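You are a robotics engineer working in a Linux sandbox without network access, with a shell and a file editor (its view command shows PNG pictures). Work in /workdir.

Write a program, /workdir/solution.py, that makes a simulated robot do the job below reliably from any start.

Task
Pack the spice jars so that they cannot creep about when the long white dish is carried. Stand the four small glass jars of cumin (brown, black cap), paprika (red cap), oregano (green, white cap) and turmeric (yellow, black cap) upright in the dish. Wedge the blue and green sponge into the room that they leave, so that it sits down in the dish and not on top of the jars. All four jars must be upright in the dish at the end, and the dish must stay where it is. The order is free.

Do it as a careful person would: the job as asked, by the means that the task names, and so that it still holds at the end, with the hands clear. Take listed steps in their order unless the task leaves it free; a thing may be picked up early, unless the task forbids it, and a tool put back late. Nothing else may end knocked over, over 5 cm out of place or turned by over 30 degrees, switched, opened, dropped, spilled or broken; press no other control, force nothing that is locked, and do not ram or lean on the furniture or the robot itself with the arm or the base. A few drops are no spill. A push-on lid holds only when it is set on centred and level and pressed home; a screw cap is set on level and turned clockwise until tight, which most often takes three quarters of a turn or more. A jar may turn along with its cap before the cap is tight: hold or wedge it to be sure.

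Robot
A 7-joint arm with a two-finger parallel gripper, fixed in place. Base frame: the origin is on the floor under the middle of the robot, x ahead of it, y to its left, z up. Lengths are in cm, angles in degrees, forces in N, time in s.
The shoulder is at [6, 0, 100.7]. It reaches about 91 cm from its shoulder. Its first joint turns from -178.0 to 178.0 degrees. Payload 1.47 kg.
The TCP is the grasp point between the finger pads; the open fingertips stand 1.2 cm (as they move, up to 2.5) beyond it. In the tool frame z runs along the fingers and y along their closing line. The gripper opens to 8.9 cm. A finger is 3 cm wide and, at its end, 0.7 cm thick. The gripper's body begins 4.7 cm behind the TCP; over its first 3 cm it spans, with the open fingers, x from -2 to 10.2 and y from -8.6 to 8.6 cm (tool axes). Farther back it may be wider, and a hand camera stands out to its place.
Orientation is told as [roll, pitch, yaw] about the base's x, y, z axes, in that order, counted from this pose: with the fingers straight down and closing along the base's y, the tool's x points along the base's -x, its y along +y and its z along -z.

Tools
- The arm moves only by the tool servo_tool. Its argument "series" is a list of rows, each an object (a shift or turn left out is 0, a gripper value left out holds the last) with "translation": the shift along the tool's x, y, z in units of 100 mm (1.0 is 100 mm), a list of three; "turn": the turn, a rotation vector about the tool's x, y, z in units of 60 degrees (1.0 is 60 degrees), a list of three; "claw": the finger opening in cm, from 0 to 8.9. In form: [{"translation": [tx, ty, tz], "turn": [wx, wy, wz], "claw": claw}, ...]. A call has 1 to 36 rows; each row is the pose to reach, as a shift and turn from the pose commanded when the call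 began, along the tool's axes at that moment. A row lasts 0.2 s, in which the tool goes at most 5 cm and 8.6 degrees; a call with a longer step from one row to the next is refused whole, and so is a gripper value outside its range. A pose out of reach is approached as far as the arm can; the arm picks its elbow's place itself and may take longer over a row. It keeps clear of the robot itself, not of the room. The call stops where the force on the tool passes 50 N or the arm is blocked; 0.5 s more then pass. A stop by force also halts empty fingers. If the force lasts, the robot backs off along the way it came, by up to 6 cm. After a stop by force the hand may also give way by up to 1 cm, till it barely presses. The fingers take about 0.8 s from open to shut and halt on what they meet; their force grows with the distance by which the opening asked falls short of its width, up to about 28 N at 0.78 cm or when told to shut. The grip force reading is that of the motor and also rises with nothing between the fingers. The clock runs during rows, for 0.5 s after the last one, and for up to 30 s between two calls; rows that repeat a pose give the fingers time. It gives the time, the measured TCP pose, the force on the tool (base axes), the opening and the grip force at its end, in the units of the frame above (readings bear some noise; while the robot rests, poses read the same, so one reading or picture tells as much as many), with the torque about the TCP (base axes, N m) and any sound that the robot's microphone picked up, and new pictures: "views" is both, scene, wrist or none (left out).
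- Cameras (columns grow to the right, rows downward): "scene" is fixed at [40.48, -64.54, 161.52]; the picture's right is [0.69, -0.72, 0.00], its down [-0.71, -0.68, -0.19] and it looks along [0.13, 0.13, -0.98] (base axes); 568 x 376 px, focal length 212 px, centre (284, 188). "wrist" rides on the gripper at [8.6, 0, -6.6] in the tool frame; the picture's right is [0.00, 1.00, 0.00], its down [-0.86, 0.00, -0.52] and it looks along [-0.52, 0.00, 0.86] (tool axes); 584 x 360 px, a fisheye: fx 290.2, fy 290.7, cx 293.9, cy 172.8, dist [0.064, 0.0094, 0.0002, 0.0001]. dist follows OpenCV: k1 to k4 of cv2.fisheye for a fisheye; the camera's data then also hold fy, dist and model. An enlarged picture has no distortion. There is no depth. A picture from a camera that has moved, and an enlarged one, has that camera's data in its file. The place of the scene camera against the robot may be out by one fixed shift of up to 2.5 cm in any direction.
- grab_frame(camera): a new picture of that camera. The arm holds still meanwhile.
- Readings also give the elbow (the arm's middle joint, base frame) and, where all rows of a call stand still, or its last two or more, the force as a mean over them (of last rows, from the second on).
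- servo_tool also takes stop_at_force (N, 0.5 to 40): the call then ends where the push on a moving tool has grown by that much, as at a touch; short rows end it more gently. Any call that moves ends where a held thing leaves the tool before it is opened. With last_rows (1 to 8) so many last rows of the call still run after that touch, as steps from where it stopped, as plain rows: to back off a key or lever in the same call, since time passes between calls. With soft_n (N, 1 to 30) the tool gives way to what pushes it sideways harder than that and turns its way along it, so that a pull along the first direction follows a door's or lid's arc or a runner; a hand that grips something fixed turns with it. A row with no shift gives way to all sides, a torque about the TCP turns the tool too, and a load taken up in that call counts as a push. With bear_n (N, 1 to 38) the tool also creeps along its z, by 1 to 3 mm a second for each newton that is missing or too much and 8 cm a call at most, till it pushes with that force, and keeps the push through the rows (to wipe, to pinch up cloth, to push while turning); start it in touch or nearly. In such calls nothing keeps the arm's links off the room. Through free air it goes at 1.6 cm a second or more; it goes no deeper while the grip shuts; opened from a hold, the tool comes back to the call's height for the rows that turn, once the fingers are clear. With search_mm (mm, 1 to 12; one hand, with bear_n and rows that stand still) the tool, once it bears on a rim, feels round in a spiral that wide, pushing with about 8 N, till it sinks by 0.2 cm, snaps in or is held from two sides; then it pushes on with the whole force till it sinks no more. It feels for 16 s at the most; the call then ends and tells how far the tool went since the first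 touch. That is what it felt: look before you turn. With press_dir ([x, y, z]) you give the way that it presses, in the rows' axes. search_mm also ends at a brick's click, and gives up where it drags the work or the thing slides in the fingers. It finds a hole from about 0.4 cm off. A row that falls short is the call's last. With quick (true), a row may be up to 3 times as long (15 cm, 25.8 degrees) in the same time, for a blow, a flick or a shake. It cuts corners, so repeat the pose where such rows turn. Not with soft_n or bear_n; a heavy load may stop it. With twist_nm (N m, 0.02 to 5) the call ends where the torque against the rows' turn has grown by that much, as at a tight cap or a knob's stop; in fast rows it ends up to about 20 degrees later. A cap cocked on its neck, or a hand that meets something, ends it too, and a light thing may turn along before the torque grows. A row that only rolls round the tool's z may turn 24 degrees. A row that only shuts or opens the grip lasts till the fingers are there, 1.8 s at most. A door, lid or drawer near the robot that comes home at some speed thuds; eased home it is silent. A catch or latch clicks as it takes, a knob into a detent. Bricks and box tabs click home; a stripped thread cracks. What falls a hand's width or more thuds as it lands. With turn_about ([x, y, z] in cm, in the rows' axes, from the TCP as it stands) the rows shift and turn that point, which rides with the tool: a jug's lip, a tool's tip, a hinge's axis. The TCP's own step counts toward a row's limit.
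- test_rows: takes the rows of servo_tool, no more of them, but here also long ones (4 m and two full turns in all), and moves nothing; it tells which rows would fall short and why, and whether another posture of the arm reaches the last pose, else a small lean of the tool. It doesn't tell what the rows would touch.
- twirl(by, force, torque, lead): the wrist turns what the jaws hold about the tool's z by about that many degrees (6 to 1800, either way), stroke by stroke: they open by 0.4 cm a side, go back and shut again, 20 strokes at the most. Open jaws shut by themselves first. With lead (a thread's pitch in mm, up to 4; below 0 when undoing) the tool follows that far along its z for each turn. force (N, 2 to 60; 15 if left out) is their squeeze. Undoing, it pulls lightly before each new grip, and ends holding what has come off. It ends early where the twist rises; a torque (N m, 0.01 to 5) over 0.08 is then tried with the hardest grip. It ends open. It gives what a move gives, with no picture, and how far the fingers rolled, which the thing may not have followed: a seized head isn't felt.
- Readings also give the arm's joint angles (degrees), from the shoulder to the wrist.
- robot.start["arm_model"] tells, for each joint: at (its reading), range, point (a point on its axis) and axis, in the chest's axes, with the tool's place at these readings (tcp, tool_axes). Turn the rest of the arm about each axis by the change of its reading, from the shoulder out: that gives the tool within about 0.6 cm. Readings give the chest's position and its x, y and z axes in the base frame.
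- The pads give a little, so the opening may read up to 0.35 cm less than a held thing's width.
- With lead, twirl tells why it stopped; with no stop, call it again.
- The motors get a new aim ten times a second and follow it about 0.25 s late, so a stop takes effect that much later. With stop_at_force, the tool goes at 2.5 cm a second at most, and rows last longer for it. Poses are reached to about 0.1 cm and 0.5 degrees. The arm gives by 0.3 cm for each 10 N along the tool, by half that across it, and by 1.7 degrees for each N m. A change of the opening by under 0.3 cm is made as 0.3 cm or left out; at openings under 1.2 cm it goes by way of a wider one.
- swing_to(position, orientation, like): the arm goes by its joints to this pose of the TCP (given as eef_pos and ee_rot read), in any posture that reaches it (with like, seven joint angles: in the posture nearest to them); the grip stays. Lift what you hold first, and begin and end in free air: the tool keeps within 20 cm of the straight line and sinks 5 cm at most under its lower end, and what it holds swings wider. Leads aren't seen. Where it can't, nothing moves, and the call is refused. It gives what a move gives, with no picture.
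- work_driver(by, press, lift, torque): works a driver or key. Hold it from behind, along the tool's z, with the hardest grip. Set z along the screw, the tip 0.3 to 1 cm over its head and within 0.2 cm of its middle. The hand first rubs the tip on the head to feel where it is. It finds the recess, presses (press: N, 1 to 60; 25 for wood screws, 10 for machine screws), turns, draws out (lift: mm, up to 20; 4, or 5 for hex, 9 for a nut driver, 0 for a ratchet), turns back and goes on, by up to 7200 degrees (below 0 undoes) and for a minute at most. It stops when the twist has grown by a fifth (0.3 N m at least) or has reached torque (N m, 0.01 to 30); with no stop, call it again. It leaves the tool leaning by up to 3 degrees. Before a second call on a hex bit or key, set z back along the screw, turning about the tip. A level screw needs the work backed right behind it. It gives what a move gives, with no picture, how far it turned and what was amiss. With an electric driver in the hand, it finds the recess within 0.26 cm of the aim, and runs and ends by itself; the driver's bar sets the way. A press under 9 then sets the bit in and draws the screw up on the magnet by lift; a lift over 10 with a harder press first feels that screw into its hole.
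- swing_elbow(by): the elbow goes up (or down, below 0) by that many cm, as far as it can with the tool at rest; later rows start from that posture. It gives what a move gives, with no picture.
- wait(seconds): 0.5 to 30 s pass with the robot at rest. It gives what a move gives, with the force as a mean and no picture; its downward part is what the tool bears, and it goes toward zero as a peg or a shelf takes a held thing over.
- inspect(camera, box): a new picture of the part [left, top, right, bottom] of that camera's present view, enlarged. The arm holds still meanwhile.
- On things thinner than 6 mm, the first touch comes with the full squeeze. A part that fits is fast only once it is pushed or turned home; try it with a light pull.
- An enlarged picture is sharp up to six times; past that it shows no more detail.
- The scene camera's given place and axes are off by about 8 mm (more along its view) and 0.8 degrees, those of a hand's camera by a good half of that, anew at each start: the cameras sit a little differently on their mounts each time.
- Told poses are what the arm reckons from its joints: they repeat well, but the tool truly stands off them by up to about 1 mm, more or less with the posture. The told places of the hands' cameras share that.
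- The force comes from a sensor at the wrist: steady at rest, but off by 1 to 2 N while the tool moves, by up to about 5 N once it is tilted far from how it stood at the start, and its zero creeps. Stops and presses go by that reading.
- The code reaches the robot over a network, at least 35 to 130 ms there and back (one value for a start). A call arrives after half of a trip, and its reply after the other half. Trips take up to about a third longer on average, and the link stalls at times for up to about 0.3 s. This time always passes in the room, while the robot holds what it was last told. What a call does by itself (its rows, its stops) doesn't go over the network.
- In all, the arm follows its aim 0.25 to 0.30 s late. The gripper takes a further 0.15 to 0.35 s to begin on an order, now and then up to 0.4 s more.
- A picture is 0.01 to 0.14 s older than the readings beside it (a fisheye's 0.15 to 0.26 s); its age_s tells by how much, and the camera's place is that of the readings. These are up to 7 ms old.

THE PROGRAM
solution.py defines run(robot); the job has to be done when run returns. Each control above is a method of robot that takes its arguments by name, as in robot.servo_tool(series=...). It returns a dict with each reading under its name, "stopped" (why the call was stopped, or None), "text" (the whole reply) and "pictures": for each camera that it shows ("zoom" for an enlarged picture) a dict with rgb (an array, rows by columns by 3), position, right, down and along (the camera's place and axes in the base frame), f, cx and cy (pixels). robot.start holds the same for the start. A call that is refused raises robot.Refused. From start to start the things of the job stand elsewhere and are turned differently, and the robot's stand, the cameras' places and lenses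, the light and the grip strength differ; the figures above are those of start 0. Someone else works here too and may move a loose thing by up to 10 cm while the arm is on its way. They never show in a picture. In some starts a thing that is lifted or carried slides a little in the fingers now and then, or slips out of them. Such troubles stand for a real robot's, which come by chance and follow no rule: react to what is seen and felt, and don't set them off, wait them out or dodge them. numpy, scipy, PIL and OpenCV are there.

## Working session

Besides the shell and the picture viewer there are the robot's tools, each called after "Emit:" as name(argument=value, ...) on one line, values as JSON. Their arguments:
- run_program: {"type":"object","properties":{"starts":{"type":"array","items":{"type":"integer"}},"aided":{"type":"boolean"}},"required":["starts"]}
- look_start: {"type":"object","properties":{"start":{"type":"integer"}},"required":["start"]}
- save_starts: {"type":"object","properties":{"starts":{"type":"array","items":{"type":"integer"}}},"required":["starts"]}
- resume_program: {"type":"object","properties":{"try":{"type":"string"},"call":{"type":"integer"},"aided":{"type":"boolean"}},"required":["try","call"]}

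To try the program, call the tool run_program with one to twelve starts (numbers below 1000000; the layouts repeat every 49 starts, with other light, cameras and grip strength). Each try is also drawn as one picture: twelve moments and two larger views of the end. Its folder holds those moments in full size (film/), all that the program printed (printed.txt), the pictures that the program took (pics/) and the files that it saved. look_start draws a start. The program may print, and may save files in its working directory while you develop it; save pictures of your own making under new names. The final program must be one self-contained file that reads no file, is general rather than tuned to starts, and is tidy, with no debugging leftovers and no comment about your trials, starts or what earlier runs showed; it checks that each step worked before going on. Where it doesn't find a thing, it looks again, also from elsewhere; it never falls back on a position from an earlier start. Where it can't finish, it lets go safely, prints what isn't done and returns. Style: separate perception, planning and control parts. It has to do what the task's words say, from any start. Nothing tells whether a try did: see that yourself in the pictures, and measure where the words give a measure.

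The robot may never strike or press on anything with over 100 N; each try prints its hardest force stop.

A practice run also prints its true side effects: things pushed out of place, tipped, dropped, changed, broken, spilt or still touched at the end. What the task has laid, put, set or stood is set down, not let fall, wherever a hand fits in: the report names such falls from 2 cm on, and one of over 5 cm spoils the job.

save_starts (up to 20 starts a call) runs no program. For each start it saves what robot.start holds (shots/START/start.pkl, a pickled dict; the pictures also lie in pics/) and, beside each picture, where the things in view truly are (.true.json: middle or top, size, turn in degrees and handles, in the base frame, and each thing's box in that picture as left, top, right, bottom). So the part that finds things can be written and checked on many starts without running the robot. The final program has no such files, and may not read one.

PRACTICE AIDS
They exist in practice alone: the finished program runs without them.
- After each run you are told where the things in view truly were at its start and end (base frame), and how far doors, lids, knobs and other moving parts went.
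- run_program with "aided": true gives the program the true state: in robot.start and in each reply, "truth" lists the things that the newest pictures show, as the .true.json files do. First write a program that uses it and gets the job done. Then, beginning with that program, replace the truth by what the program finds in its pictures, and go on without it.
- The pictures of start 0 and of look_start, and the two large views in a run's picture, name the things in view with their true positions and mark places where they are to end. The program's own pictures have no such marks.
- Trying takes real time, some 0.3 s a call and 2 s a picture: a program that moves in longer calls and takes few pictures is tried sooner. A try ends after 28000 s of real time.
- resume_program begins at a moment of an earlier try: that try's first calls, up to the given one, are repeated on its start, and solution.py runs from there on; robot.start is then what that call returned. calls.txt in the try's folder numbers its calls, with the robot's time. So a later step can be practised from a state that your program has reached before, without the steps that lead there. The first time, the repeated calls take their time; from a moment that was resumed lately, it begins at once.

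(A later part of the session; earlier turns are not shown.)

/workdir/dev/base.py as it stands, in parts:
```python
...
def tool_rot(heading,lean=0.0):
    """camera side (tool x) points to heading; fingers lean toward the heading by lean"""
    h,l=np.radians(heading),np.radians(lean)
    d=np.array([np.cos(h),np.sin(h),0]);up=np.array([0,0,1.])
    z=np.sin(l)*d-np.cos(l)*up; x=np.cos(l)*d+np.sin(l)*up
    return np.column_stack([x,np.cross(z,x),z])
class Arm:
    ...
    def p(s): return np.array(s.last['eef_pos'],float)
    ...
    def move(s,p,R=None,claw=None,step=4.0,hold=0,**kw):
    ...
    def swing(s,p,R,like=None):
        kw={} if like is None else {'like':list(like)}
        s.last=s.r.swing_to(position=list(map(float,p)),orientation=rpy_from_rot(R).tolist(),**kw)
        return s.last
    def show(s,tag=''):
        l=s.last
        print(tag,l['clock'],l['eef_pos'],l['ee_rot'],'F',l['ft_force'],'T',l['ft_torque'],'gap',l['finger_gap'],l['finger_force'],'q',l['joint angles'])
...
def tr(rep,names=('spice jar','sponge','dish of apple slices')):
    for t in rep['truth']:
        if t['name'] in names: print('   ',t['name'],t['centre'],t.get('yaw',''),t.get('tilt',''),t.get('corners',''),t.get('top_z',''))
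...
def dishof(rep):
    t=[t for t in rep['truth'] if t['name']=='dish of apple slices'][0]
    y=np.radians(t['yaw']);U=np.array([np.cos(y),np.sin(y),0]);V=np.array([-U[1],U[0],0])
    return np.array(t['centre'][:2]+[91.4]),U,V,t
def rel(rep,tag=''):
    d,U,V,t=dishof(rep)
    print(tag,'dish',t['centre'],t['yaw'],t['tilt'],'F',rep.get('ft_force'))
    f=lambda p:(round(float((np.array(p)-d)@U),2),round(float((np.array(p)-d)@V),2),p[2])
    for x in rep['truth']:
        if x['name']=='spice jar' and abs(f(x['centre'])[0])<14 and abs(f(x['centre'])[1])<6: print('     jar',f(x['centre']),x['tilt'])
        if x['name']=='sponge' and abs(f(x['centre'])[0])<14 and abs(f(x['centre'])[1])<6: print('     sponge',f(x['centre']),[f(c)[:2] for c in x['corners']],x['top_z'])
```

View /workdir/tmp/m.png

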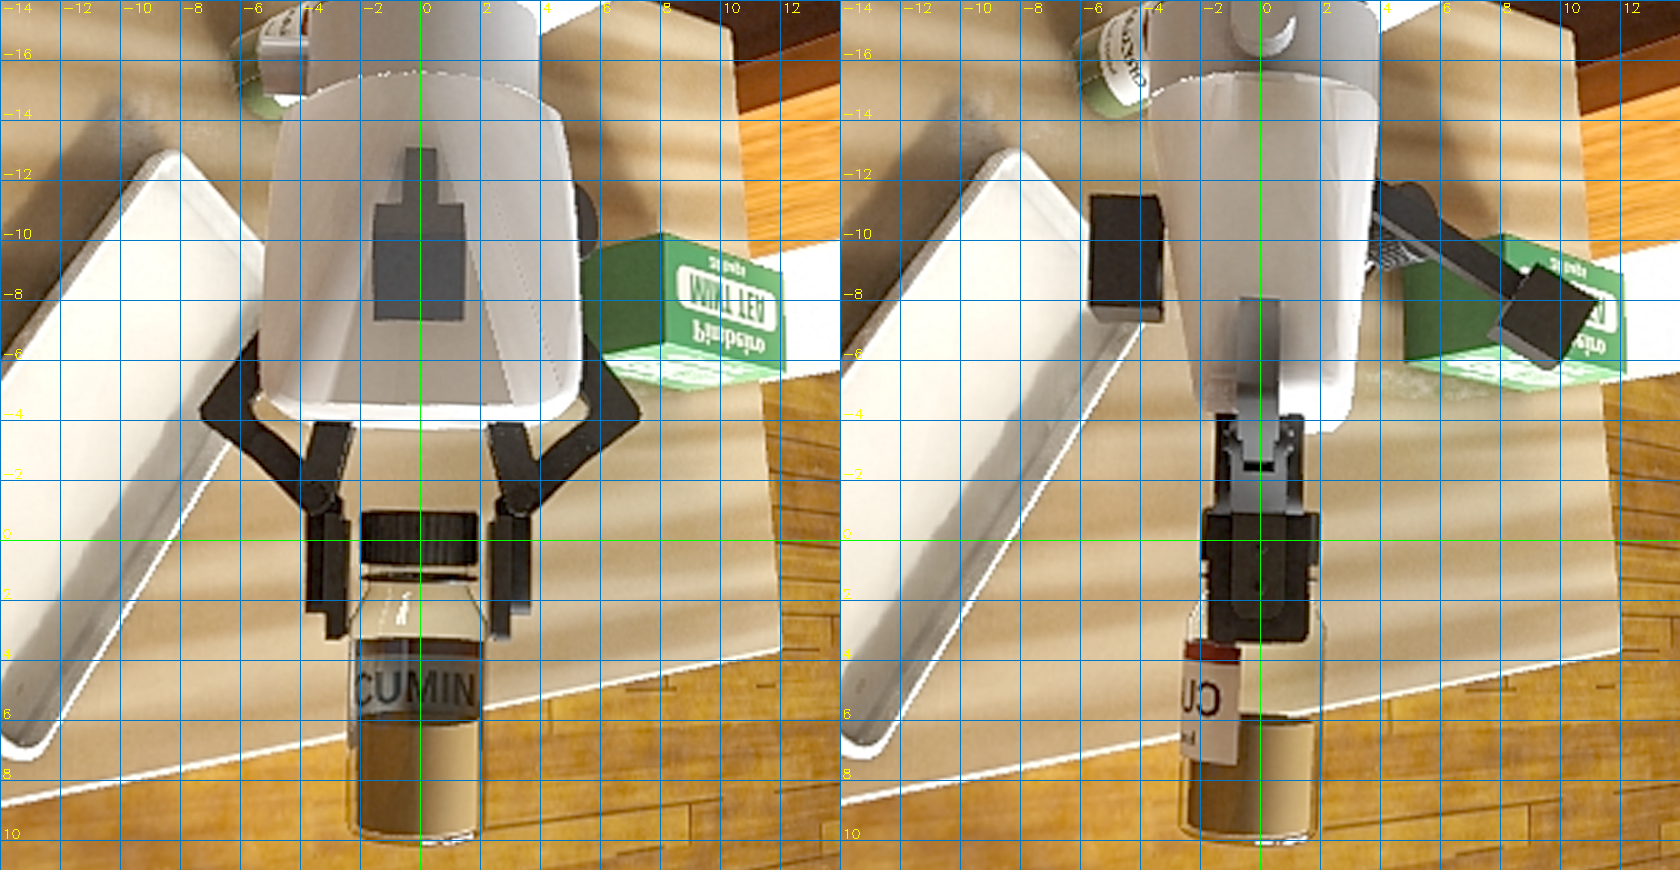

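```bash
cd /workdir; cat > dev/e5.py <<'E'
def run(robot):
    a=Arm(robot)
    d,U,V,_=dishof(robot.start);az=30
    a.swing([34.2,35.5,116],tool_rot(50,0),like=[az,0,0,100,0,80,0])
    for (x,y),h,(u,v),h2 in [((34.2,35.5),50,(-10.45,2.45),-10),((53.5,10.6),10,(-10.45,-2.45),-10),((42.3,56),57,(-5.7,2.45),80),((66.3,7.7),7,(-2.8,-2.45),-10)]:
        j=np.array([x,y,101.7]);R=tool_rot(h,0)
        a.move([x,y,a.p[2]] if y<50 else [x-2,y-3,a.p[2]],R,claw=7.5,step=4.9)
        a.move(j+3*Z,R);a.move(j-2.7*Z,R,step=2)
        a.move(a.p,claw=0)
        a.move(j+3*Z,R);a.move(j+10*Z-([2,3,0] if y>50 else np.zeros(3)),R)
        R=tool_rot(h2,0)
        t=d+u*U+v*V;t[2]=a.p[2]
        a.move(t,R,step=4.9);t[2]=100.3;a.move(t,R,step=3)
        a.move(t-2*Z,R,stop_at_force=2,step=0.5)
        a.move(a.p,claw=5.4,hold=1)
        a.move(a.p+8*Z,views='both',step=2);rel(a.last)
    s=np.array([37.05,21.92,94.2])
    R=tool_rot(86,0)
    s=s+1.5*R[:,0]
    a.move(s+14*Z,R,claw=8.9,step=4.9);a.move(s+4*Z,R);a.move(s-0.0*Z,R,step=2)
    a.move(a.p,claw=5.0,hold=1)
    a.move(s+16*Z,R)
    R=tool_rot(80,0)
    c=d+(5.0+1.5)*U
    a.move(c+18*Z,R);a.move(c+5*Z,R);a.move(c+3.45*Z,R,step=1,views='both');rel(a.last,'hover')
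    for u in [4,3,2,1.5,1.2]:
        a.move(d+(u+1.5)*U+3.45*Z,R,step=0.4,hold=2,views='both');rel(a.last,'push %g'%u)
    for phi,u in [(10,1.4),(20,1.2),(26,0.9),(31,0.8)]:
        R=tool_rot(80+phi,0)
        a.move(d+u*U+1.5*R[:,0]+3.3*Z,R,step=0.4,hold=2,views='both');rel(a.last,'twist %g'%phi+str(a.last['ft_torque']))
    a.move(a.p-0.3*Z,hold=2);a.show()
    a.move(a.p,claw=7.4,hold=3,views='both');rel(a.last,'open')
    a.move(a.p+14*Z,step=2,views='both');rel(a.last,'up')
    robot.wait(seconds=5)
    a.move(d+24*Z-8*U,tool_rot(80,30),views='both');rel(a.last,'later')
    robot.inspect(camera='wrist',box=[170,60,414,260])
E
cat dev/base.py dev/e5.py > solution.py
```

```text
(no output)
```

Emit:
run_program(starts=[1], aided=true)

```text
start 1: the program ran to its end; ended at 111 s after 68 calls; force stops 0; side effects: spice tipped; spice tipped; spice was dropped, not set down; spice jar was let fall 8 cm into its place; picture: runs/007_start1/film.png
truly, at the start (base frame, cm): spice jar middle [42.3, 56.0, 96.2], turned -135.0 degrees; slice dish top [59.9, 30.8, 91.4], turned 80.0 degrees; spice jar middle [66.3, 7.7, 96.2], turned 138.0 degrees; spice jar middle [34.2, 35.5, 96.2], turned -45.0 degrees; spice jar middle [53.5, 10.6, 96.2], turned -132.0 degrees; sponge middle [37.0, 21.9, 92.6]; dish of apple slices middle [59.9, 30.8, 91.8], turned 80.0 degrees; lid middle [34.2, 35.5, 100.8], turned -45.0 degrees; lid middle [53.5, 10.6, 100.8], turned -132.0 degrees; lid middle [42.3, 56.0, 100.8], turned -135.0 degrees; lid middle [66.3, 7.7, 100.8], turned 138.0 degrees
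truly, at the end (base frame, cm): spice jar middle [56.5, 25.4, 96.6], turned -115.0 degrees; slice dish top [59.9, 30.8, 91.4], turned 80.0 degrees; spice jar middle [61.4, 24.8, 96.6], turned 128.0 degrees; spice jar middle [60.8, 19.1, 94.5], turned -104.0 degrees; spice jar middle [53.2, 7.3, 93.3], turned -24.0 degrees; sponge middle [60.0, 31.7, 93.0]; dish of apple slices middle [59.9, 30.8, 91.8], turned 80.0 degrees; lid middle [56.5, 25.4, 101.2], turned -115.0 degrees; lid middle [61.4, 24.8, 101.2], turned 128.0 degrees; lid middle [65.1, 17.7, 95.3], turned -104.0 degrees; lid middle [51.1, 3.2, 93.3], turned -23.0 degrees; tea box middle [79.7, -4.8, 94.8], turned -45.0 degrees
.04), (-2.32, -2.95)] 94.6
push 1.5 dish [59.9, 30.8, 91.8] 80.0 0 F [-0.2, 1.1, 1.2]
     jar (-5.81, 2.43, 96.6) 0
     jar (-5.24, -2.55, 96.6) 0
     jar (-11.46, -2.94, 94.5) 80
     sponge (1.63, -0.02, 93.1) [(5.91, -3.02), (5.99, 2.88), (-2.87, 3.05), (-2.82, -3.04)] 94.7
push 1.2 dish [59.9, 30.8, 91.8] 80.0 0 F [-0.4, 1.6, 1.5]
     jar (-5.81, 2.43, 96.6) 0
     jar (-5.55, -2.5, 96.6) 0
     jar (-11.46, -2.94, 94.5) 80
     sponge (1.22, 0.01, 93.1) [(5.6, -2.97), (5.68, 2.93), (-3.19, 3.09), (-3.23, -3.01)] 94.7
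twist 10[-0.1, -0.05, -0.01] dish [59.9, 30.8, 91.8] 80.0 0 F [0.4, 0.7, 2.1]
     jar (-5.81, 2.43, 96.6) 0
     jar (-5.55, -2.5, 96.6) 0
     jar (-11.46, -2.94, 94.5) 80
     sponge (1.41, 0.05, 93.0) [(6.19, -2.26), (5.28, 3.47), (-3.46, 2.33), (-2.6, -3.71)] 94.6
twist 20[0.01, -0.11, -0.02] dish [59.9, 30.8, 91.8] 80.0 0 F [0.0, 0.8, 2.8]
     jar (-5.81, 2.43, 96.6) 0
     jar (-5.55, -2.5, 96.6) 0
     jar (-11.46, -2.94, 94.5) 80
     sponge (1.31, 0.03, 93.0) [(6.42, -1.3), (4.43, 4.23), (-3.81, 1.46), (-1.98, -4.31)] 94.6
twist 26[-0.01, 0.0, -0.01] dish [59.9, 30.8, 91.8] 80.0 0 F [0.4, 1.7, 2.6]
     jar (-5.91, 2.41, 96.6) 0
     jar (-5.55, -2.5, 96.6) 0
     jar (-11.37, -2.92, 94.5) 80
     sponge (1.02, -0.02, 93.0) [(6.24, -0.83), (3.67, 4.51), (-4.22, 0.88), (-1.83, -4.59)] 94.6
twist 31[-0.08, -0.03, -0.04] dish [59.9, 30.8, 91.8] 80.0 0 F [0.1, 1.8, 2.7]
     jar (-5.91, 2.41, 96.6) 0
     jar (-5.65, -2.52, 96.6) 0
     jar (-11.37, -2.92, 94.5) 80
     sponge (0.9, 0.06, 93.0) [(6.13, -0.24), (3.23, 4.73), (-4.48, 0.63), (-1.6, -4.75)] 94.6
 97.6 [59.47, 33.03, 94.54] [0.4, 0.2, -69.0] F [0.1, 1.4, 4.7] T [-0.09, 0.0, -0.03] gap 5.28 6.5 q [26.8, 32.5, 6.9, 76.1, -3.8, 71.1, -77.2]
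open dish [59.9, 30.8, 91.8] 80.0 0 F [0.1, 0.3, -0.3]
     jar (-5.91, 2.41, 96.6) 0
     jar (-5.65, -2.52, 96.6) 0
     jar (-11.37, -2.92, 94.5) 80
     sponge (0.9, 0.06, 93.0) [(6.27, -0.42), (3.41, 4.87), (-4.46, 0.53), (-1.62, -4.65)] 94.6
up dish [59.9, 30.8, 91.8] 80.0 0 F [0.1, 0.2, 0.2]
     jar (-5.91, 2.41, 96.6) 0
     jar (-5.65, -2.52, 96.6) 0
     jar (-11.37, -2.92, 94.5) 80
     sponge (0.9, 0.06, 93.0) [(6.27, -0.42), (3.41, 4.87), (-4.46, 0.53), (-1.62, -4.65)] 94.6
later dish [59.9, 30.8, 91.8] 80.0 0 F [0.1, -0.2, 0.4]
     jar (-5.91, 2.41, 96.6) 0
     jar (-5.65, -2.52, 96.6) 0
     jar (-11.37, -2.92, 94.5) 80
     sponge (0.9, 0.06, 93.0) [(6.27, -0.42), (3.41, 4.87), (-4.46, 0.53), (-1.62, -4.65)] 94.6
```

```bash
cd /workdir; head -32 runs/007_start1/printed.txt | cut -c1-170; head -30 runs/007_start1/calls.txt | tr '\n' ';'
```

```text
STOPPED stopped in row 3: the force on the tool changed by as much as was asked; the commanded pose now lies on the row's line, as far along as the tool got
 dish [59.8, 30.8, 91.8] 80.0 0 F [-0.1, 0.6, -0.4]
     jar (-10.33, -3.04, 94.5) 79
STOPPED stopped in row 2: the force on the tool changed by as much as was asked; the commanded pose now lies on the row's line, as far along as the tool got
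 dish [59.9, 30.8, 91.8] 80.0 0 F [-0.1, 0.0, 0.1]
     jar (-10.33, -3.04, 94.5) 79
     jar (-10.17, -2.2, 101.8) 11
STOPPED stopped in row 5: the force on the tool changed by as much as was asked; the commanded pose now lies on the row's line, as far along as the tool got
 dish [59.9, 30.8, 91.8] 80.0 0 F [-0.3, 0.4, -0.2]
     jar (-5.81, 2.43, 96.6) 0
     jar (-10.43, -3.06, 94.5) 79
     jar (-10.19, -2.1, 101.8) 11
STOPPED stopped in row 4: the force on the tool changed by as much as was asked; the commanded pose now lies on the row's line, as far along as the tool got
 dish [59.9, 30.8, 91.8] 80.0 0 F [-0.2, 0.1, -0.6]
     jar (-5.81, 2.43, 96.6) 0
     jar (-2.74, -2.31, 96.6) 0
     jar (-11.46, -2.94, 94.5) 80
hover dish [59.9, 30.8, 91.8] 80.0 0 F [0.3, 0.7, 2.1]
     jar (-5.81, 2.43, 96.6) 0
     jar (-2.74, -2.31, 96.6) 0
     jar (-11.46, -2.94, 94.5) 80
     sponge (4.98, -0.04, 93.0) [(9.35, -2.92), (9.43, 2.98), (0.48, 3.03), (0.54, -3.05)] 94.6
push 4 dish [59.9, 30.8, 91.8] 80.0 0 F [-0.1, 1.4, 1.8]
     jar (-5.81, 2.43, 96.6) 0
     jar (-2.74, -2.31, 96.6) 0
     jar (-11.46, -2.94, 94.5) 80
     sponge (4.16, 0.02, 93.0) [(8.54, -2.96), (8.52, 2.92), (-0.34, 3.09), (-0.28, -2.99)] 94.6
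push 3 dish [59.9, 30.8, 91.8] 80.0 0 F [0.4, 1.2, 1.6]
     jar (-5.81, 2.43, 96.6) 0
     jar (-3.82, -2.5, 96.6) 0
     jar (-11.46, -2.94, 94.5) 80
     sponge (3.04, 0.03, 93.0) [(7.43, -2.96), (7.5, 2.95), (-1.34, 3.01), (-1.3, -2.97)] 94.6
1 3.5 s swing_to;2 4.9 s servo_tool;3 6.1 s servo_tool;4 7.3 s servo_tool;5 9.5 s servo_tool;6 10.5 s servo_tool;7 11.6 s servo_tool;8 13.8 s servo_tool;9 15.3 s servo_tool;10 16.3 s servo_tool;11 17.7 s servo_tool;12 19.1 s servo_tool;13 20.6 s servo_tool;14 21.4 s servo_tool;15 22.7 s servo_tool;16 24.6 s servo_tool;17 25.8 s servo_tool;18 26.8 s servo_tool;19 28.0 s servo_tool;20 30.3 s servo_tool;21 31.3 s servo_tool;22 32.7 s servo_tool;23 34.3 s servo_tool;24 36.7 s servo_tool;25 37.9 s servo_tool;26 39.5 s servo_tool;27 41.5 s servo_tool;28 42.7 s servo_tool;29 44.0 s servo_tool;30 46.4 s servo_tool;
```

View /workdir/runs/007_start1/film.png

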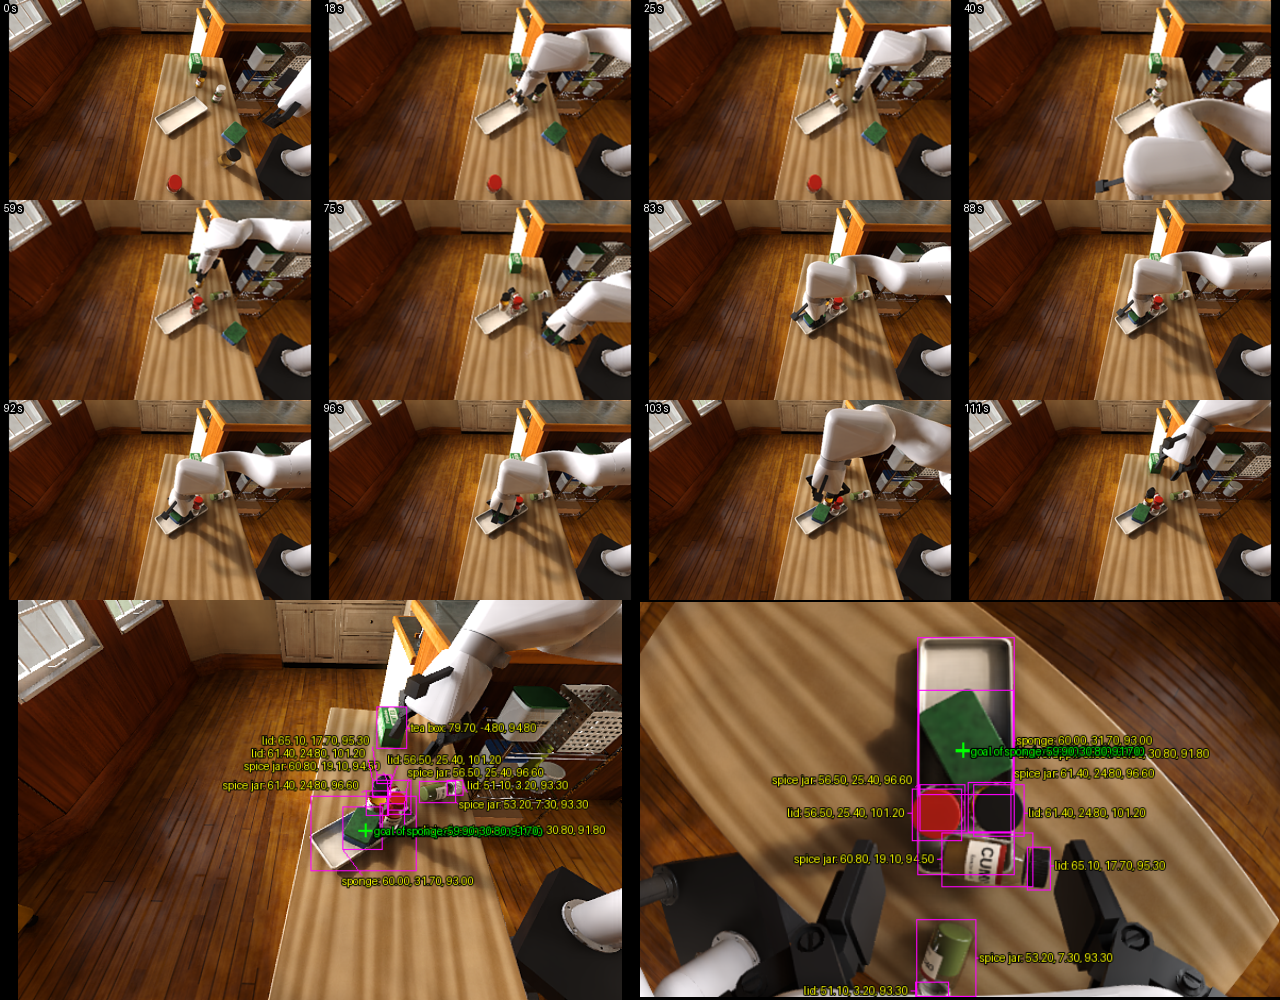

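```bash
cd /workdir; cat > dev/e6.py <<'E'
def run(robot):
    a=Arm(robot)
    a.show('resumed')
    a.move(a.p,views='both');rel(a.last,'high');tr(a.last)
    t=a.p;t[2]=100.3;a.move(t,step=3,views='both');a.show();rel(a.last,'low')
    a.move(t-2*Z,stop_at_force=2,step=0.5,views='both');a.show();rel(a.last,'touch')
    a.move(a.p,claw=5.4,hold=1,views='both');a.show();rel(a.last,'open')
    a.move(a.p+2*Z,views='both',step=2);a.show();rel(a.last,'up')
E
cat dev/base.py dev/e6.py > solution.py
```

```text
(no output)
```

Emit:
resume_program(try="007_start1", call=8, aided=true)

```text
start 1: the program ran to its end; ended at 19 s after 5 calls; force stops 0; side effects: spice tipped; picture: runs/008_start1/film.png
truly, at the start (base frame, cm): spice jar middle [42.3, 56.0, 96.2], turned -135.0 degrees; slice dish top [59.9, 30.8, 91.4], turned 80.0 degrees; spice jar middle [66.3, 7.7, 96.2], turned 138.0 degrees; spice jar middle [34.2, 35.5, 96.2], turned -45.0 degrees; spice jar middle [53.5, 10.6, 96.2], turned -132.0 degrees; sponge middle [37.0, 21.9, 92.6]; dish of apple slices middle [59.9, 30.8, 91.8], turned 80.0 degrees; lid middle [34.2, 35.5, 100.8], turned -45.0 degrees; lid middle [53.5, 10.6, 100.8], turned -132.0 degrees; lid middle [42.3, 56.0, 100.8], turned -135.0 degrees; lid middle [66.3, 7.7, 100.8], turned 138.0 degrees
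truly, at the end (base frame, cm): spice jar middle [42.3, 56.0, 96.2], turned -135.0 degrees; slice dish top [59.9, 30.8, 91.4], turned 80.0 degrees; spice jar middle [66.3, 7.7, 96.2], turned 138.0 degrees; spice jar middle [61.8, 20.1, 94.6], turned -106.0 degrees; spice jar middle [53.5, 10.6, 96.2], turned -132.0 degrees; sponge middle [37.0, 21.9, 92.6]; dish of apple slices middle [59.9, 30.8, 91.8], turned 80.0 degrees; lid middle [53.5, 10.6, 100.8], turned -132.0 degrees; lid middle [66.2, 19.0, 95.6], turned -106.0 degrees; lid middle [66.3, 7.7, 100.8], turned 138.0 degrees; tea box middle [79.7, -4.8, 94.8], turned -45.0 degrees; lid middle [42.3, 56.0, 100.8], turned -135.0 degrees; lattice table middle [55.3, 25.3, 45.5], turned -51.0 degrees
resumed 13.8 [55.63, 20.88, 111.75] [0.3, 0.1, 170.0] F [-0.4, 0.2, -0.9] T [-0.03, -0.07, 0.0] gap 4.56 21.2 q [23.7, 14.2, -0.9, 74.3, -0.1, 91.7, 32.8]
high dish [59.9, 30.8, 91.8] 80.0 0 F [0.1, -0.1, -1.5]
     jar (-10.5, 2.52, 108.9) 0
    spice jar [42.3, 56.0, 96.2] -135.0 0  
    spice jar [66.3, 7.7, 96.2] 138.0 0  
    spice jar [55.6, 20.9, 108.9] -105.0 0  
    spice jar [53.5, 10.6, 96.2] -132.0 0  
    sponge [37.0, 21.9, 92.6]   [[40.4, 26.2, 93.9], [34.4, 26.6, 92.7], [33.7, 17.7, 91.3], [39.7, 17.2, 92.7]] 94.2
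    dish of apple slices [59.9, 30.8, 91.8] 80.0 0  
 16.1 [55.67, 20.94, 100.38] [0.1, 0.1, 170.2] F [-0.2, 0.3, -1.1] T [-0.04, -0.02, 0.0] gap 4.56 20.5 q [23.4, 12.2, -0.5, 95.8, 0.0, 72.0, 32.7]
low dish [59.9, 30.8, 91.8] 80.0 0 F [-0.2, 0.3, -1.1]
     jar (-10.5, 2.52, 97.6) 0
STOPPED stopped in row 2: the force on the tool changed by as much as was asked; the commanded pose now lies on the row's line, as far along as the tool got
 17.2 [55.68, 20.93, 100.19] [0.1, 0.2, 170.1] F [0.9, 0.0, -0.8] T [0.0, -0.11, 0.0] gap 4.56 21.3 q [23.4, 12.2, -0.5, 96.1, -0.1, 71.6, 32.8]
touch dish [59.9, 30.8, 91.8] 80.0 0 F [0.9, 0.0, -0.8]
     jar (-10.5, 2.52, 97.3) 0
 18.6 [55.68, 20.94, 100.19] [0.1, 0.2, 170.1] F [-0.1, 0.0, -0.2] T [0.0, -0.03, 0.0] gap 5.45 0.1 q [23.4, 12.2, -0.5, 96.1, -0.1, 71.6, 32.8]
open dish [59.9, 30.8, 91.8] 80.0 0 F [-0.1, 0.0, -0.2]
     jar (-10.21, -3.73, 94.6) 78
 19.5 [55.59, 20.91, 102.13] [0.2, 0.1, 170.1] F [0.1, -0.2, -0.7] T [0.03, 0.02, 0.01] gap 5.45 0.1 q [23.4, 11.8, -0.5, 93.4, -0.1, 74.8, 32.8]
up dish [59.9, 30.8, 91.8] 80.0 0 F [0.1, -0.2, -0.7]
     jar (-10.21, -3.73, 94.6) 78
```

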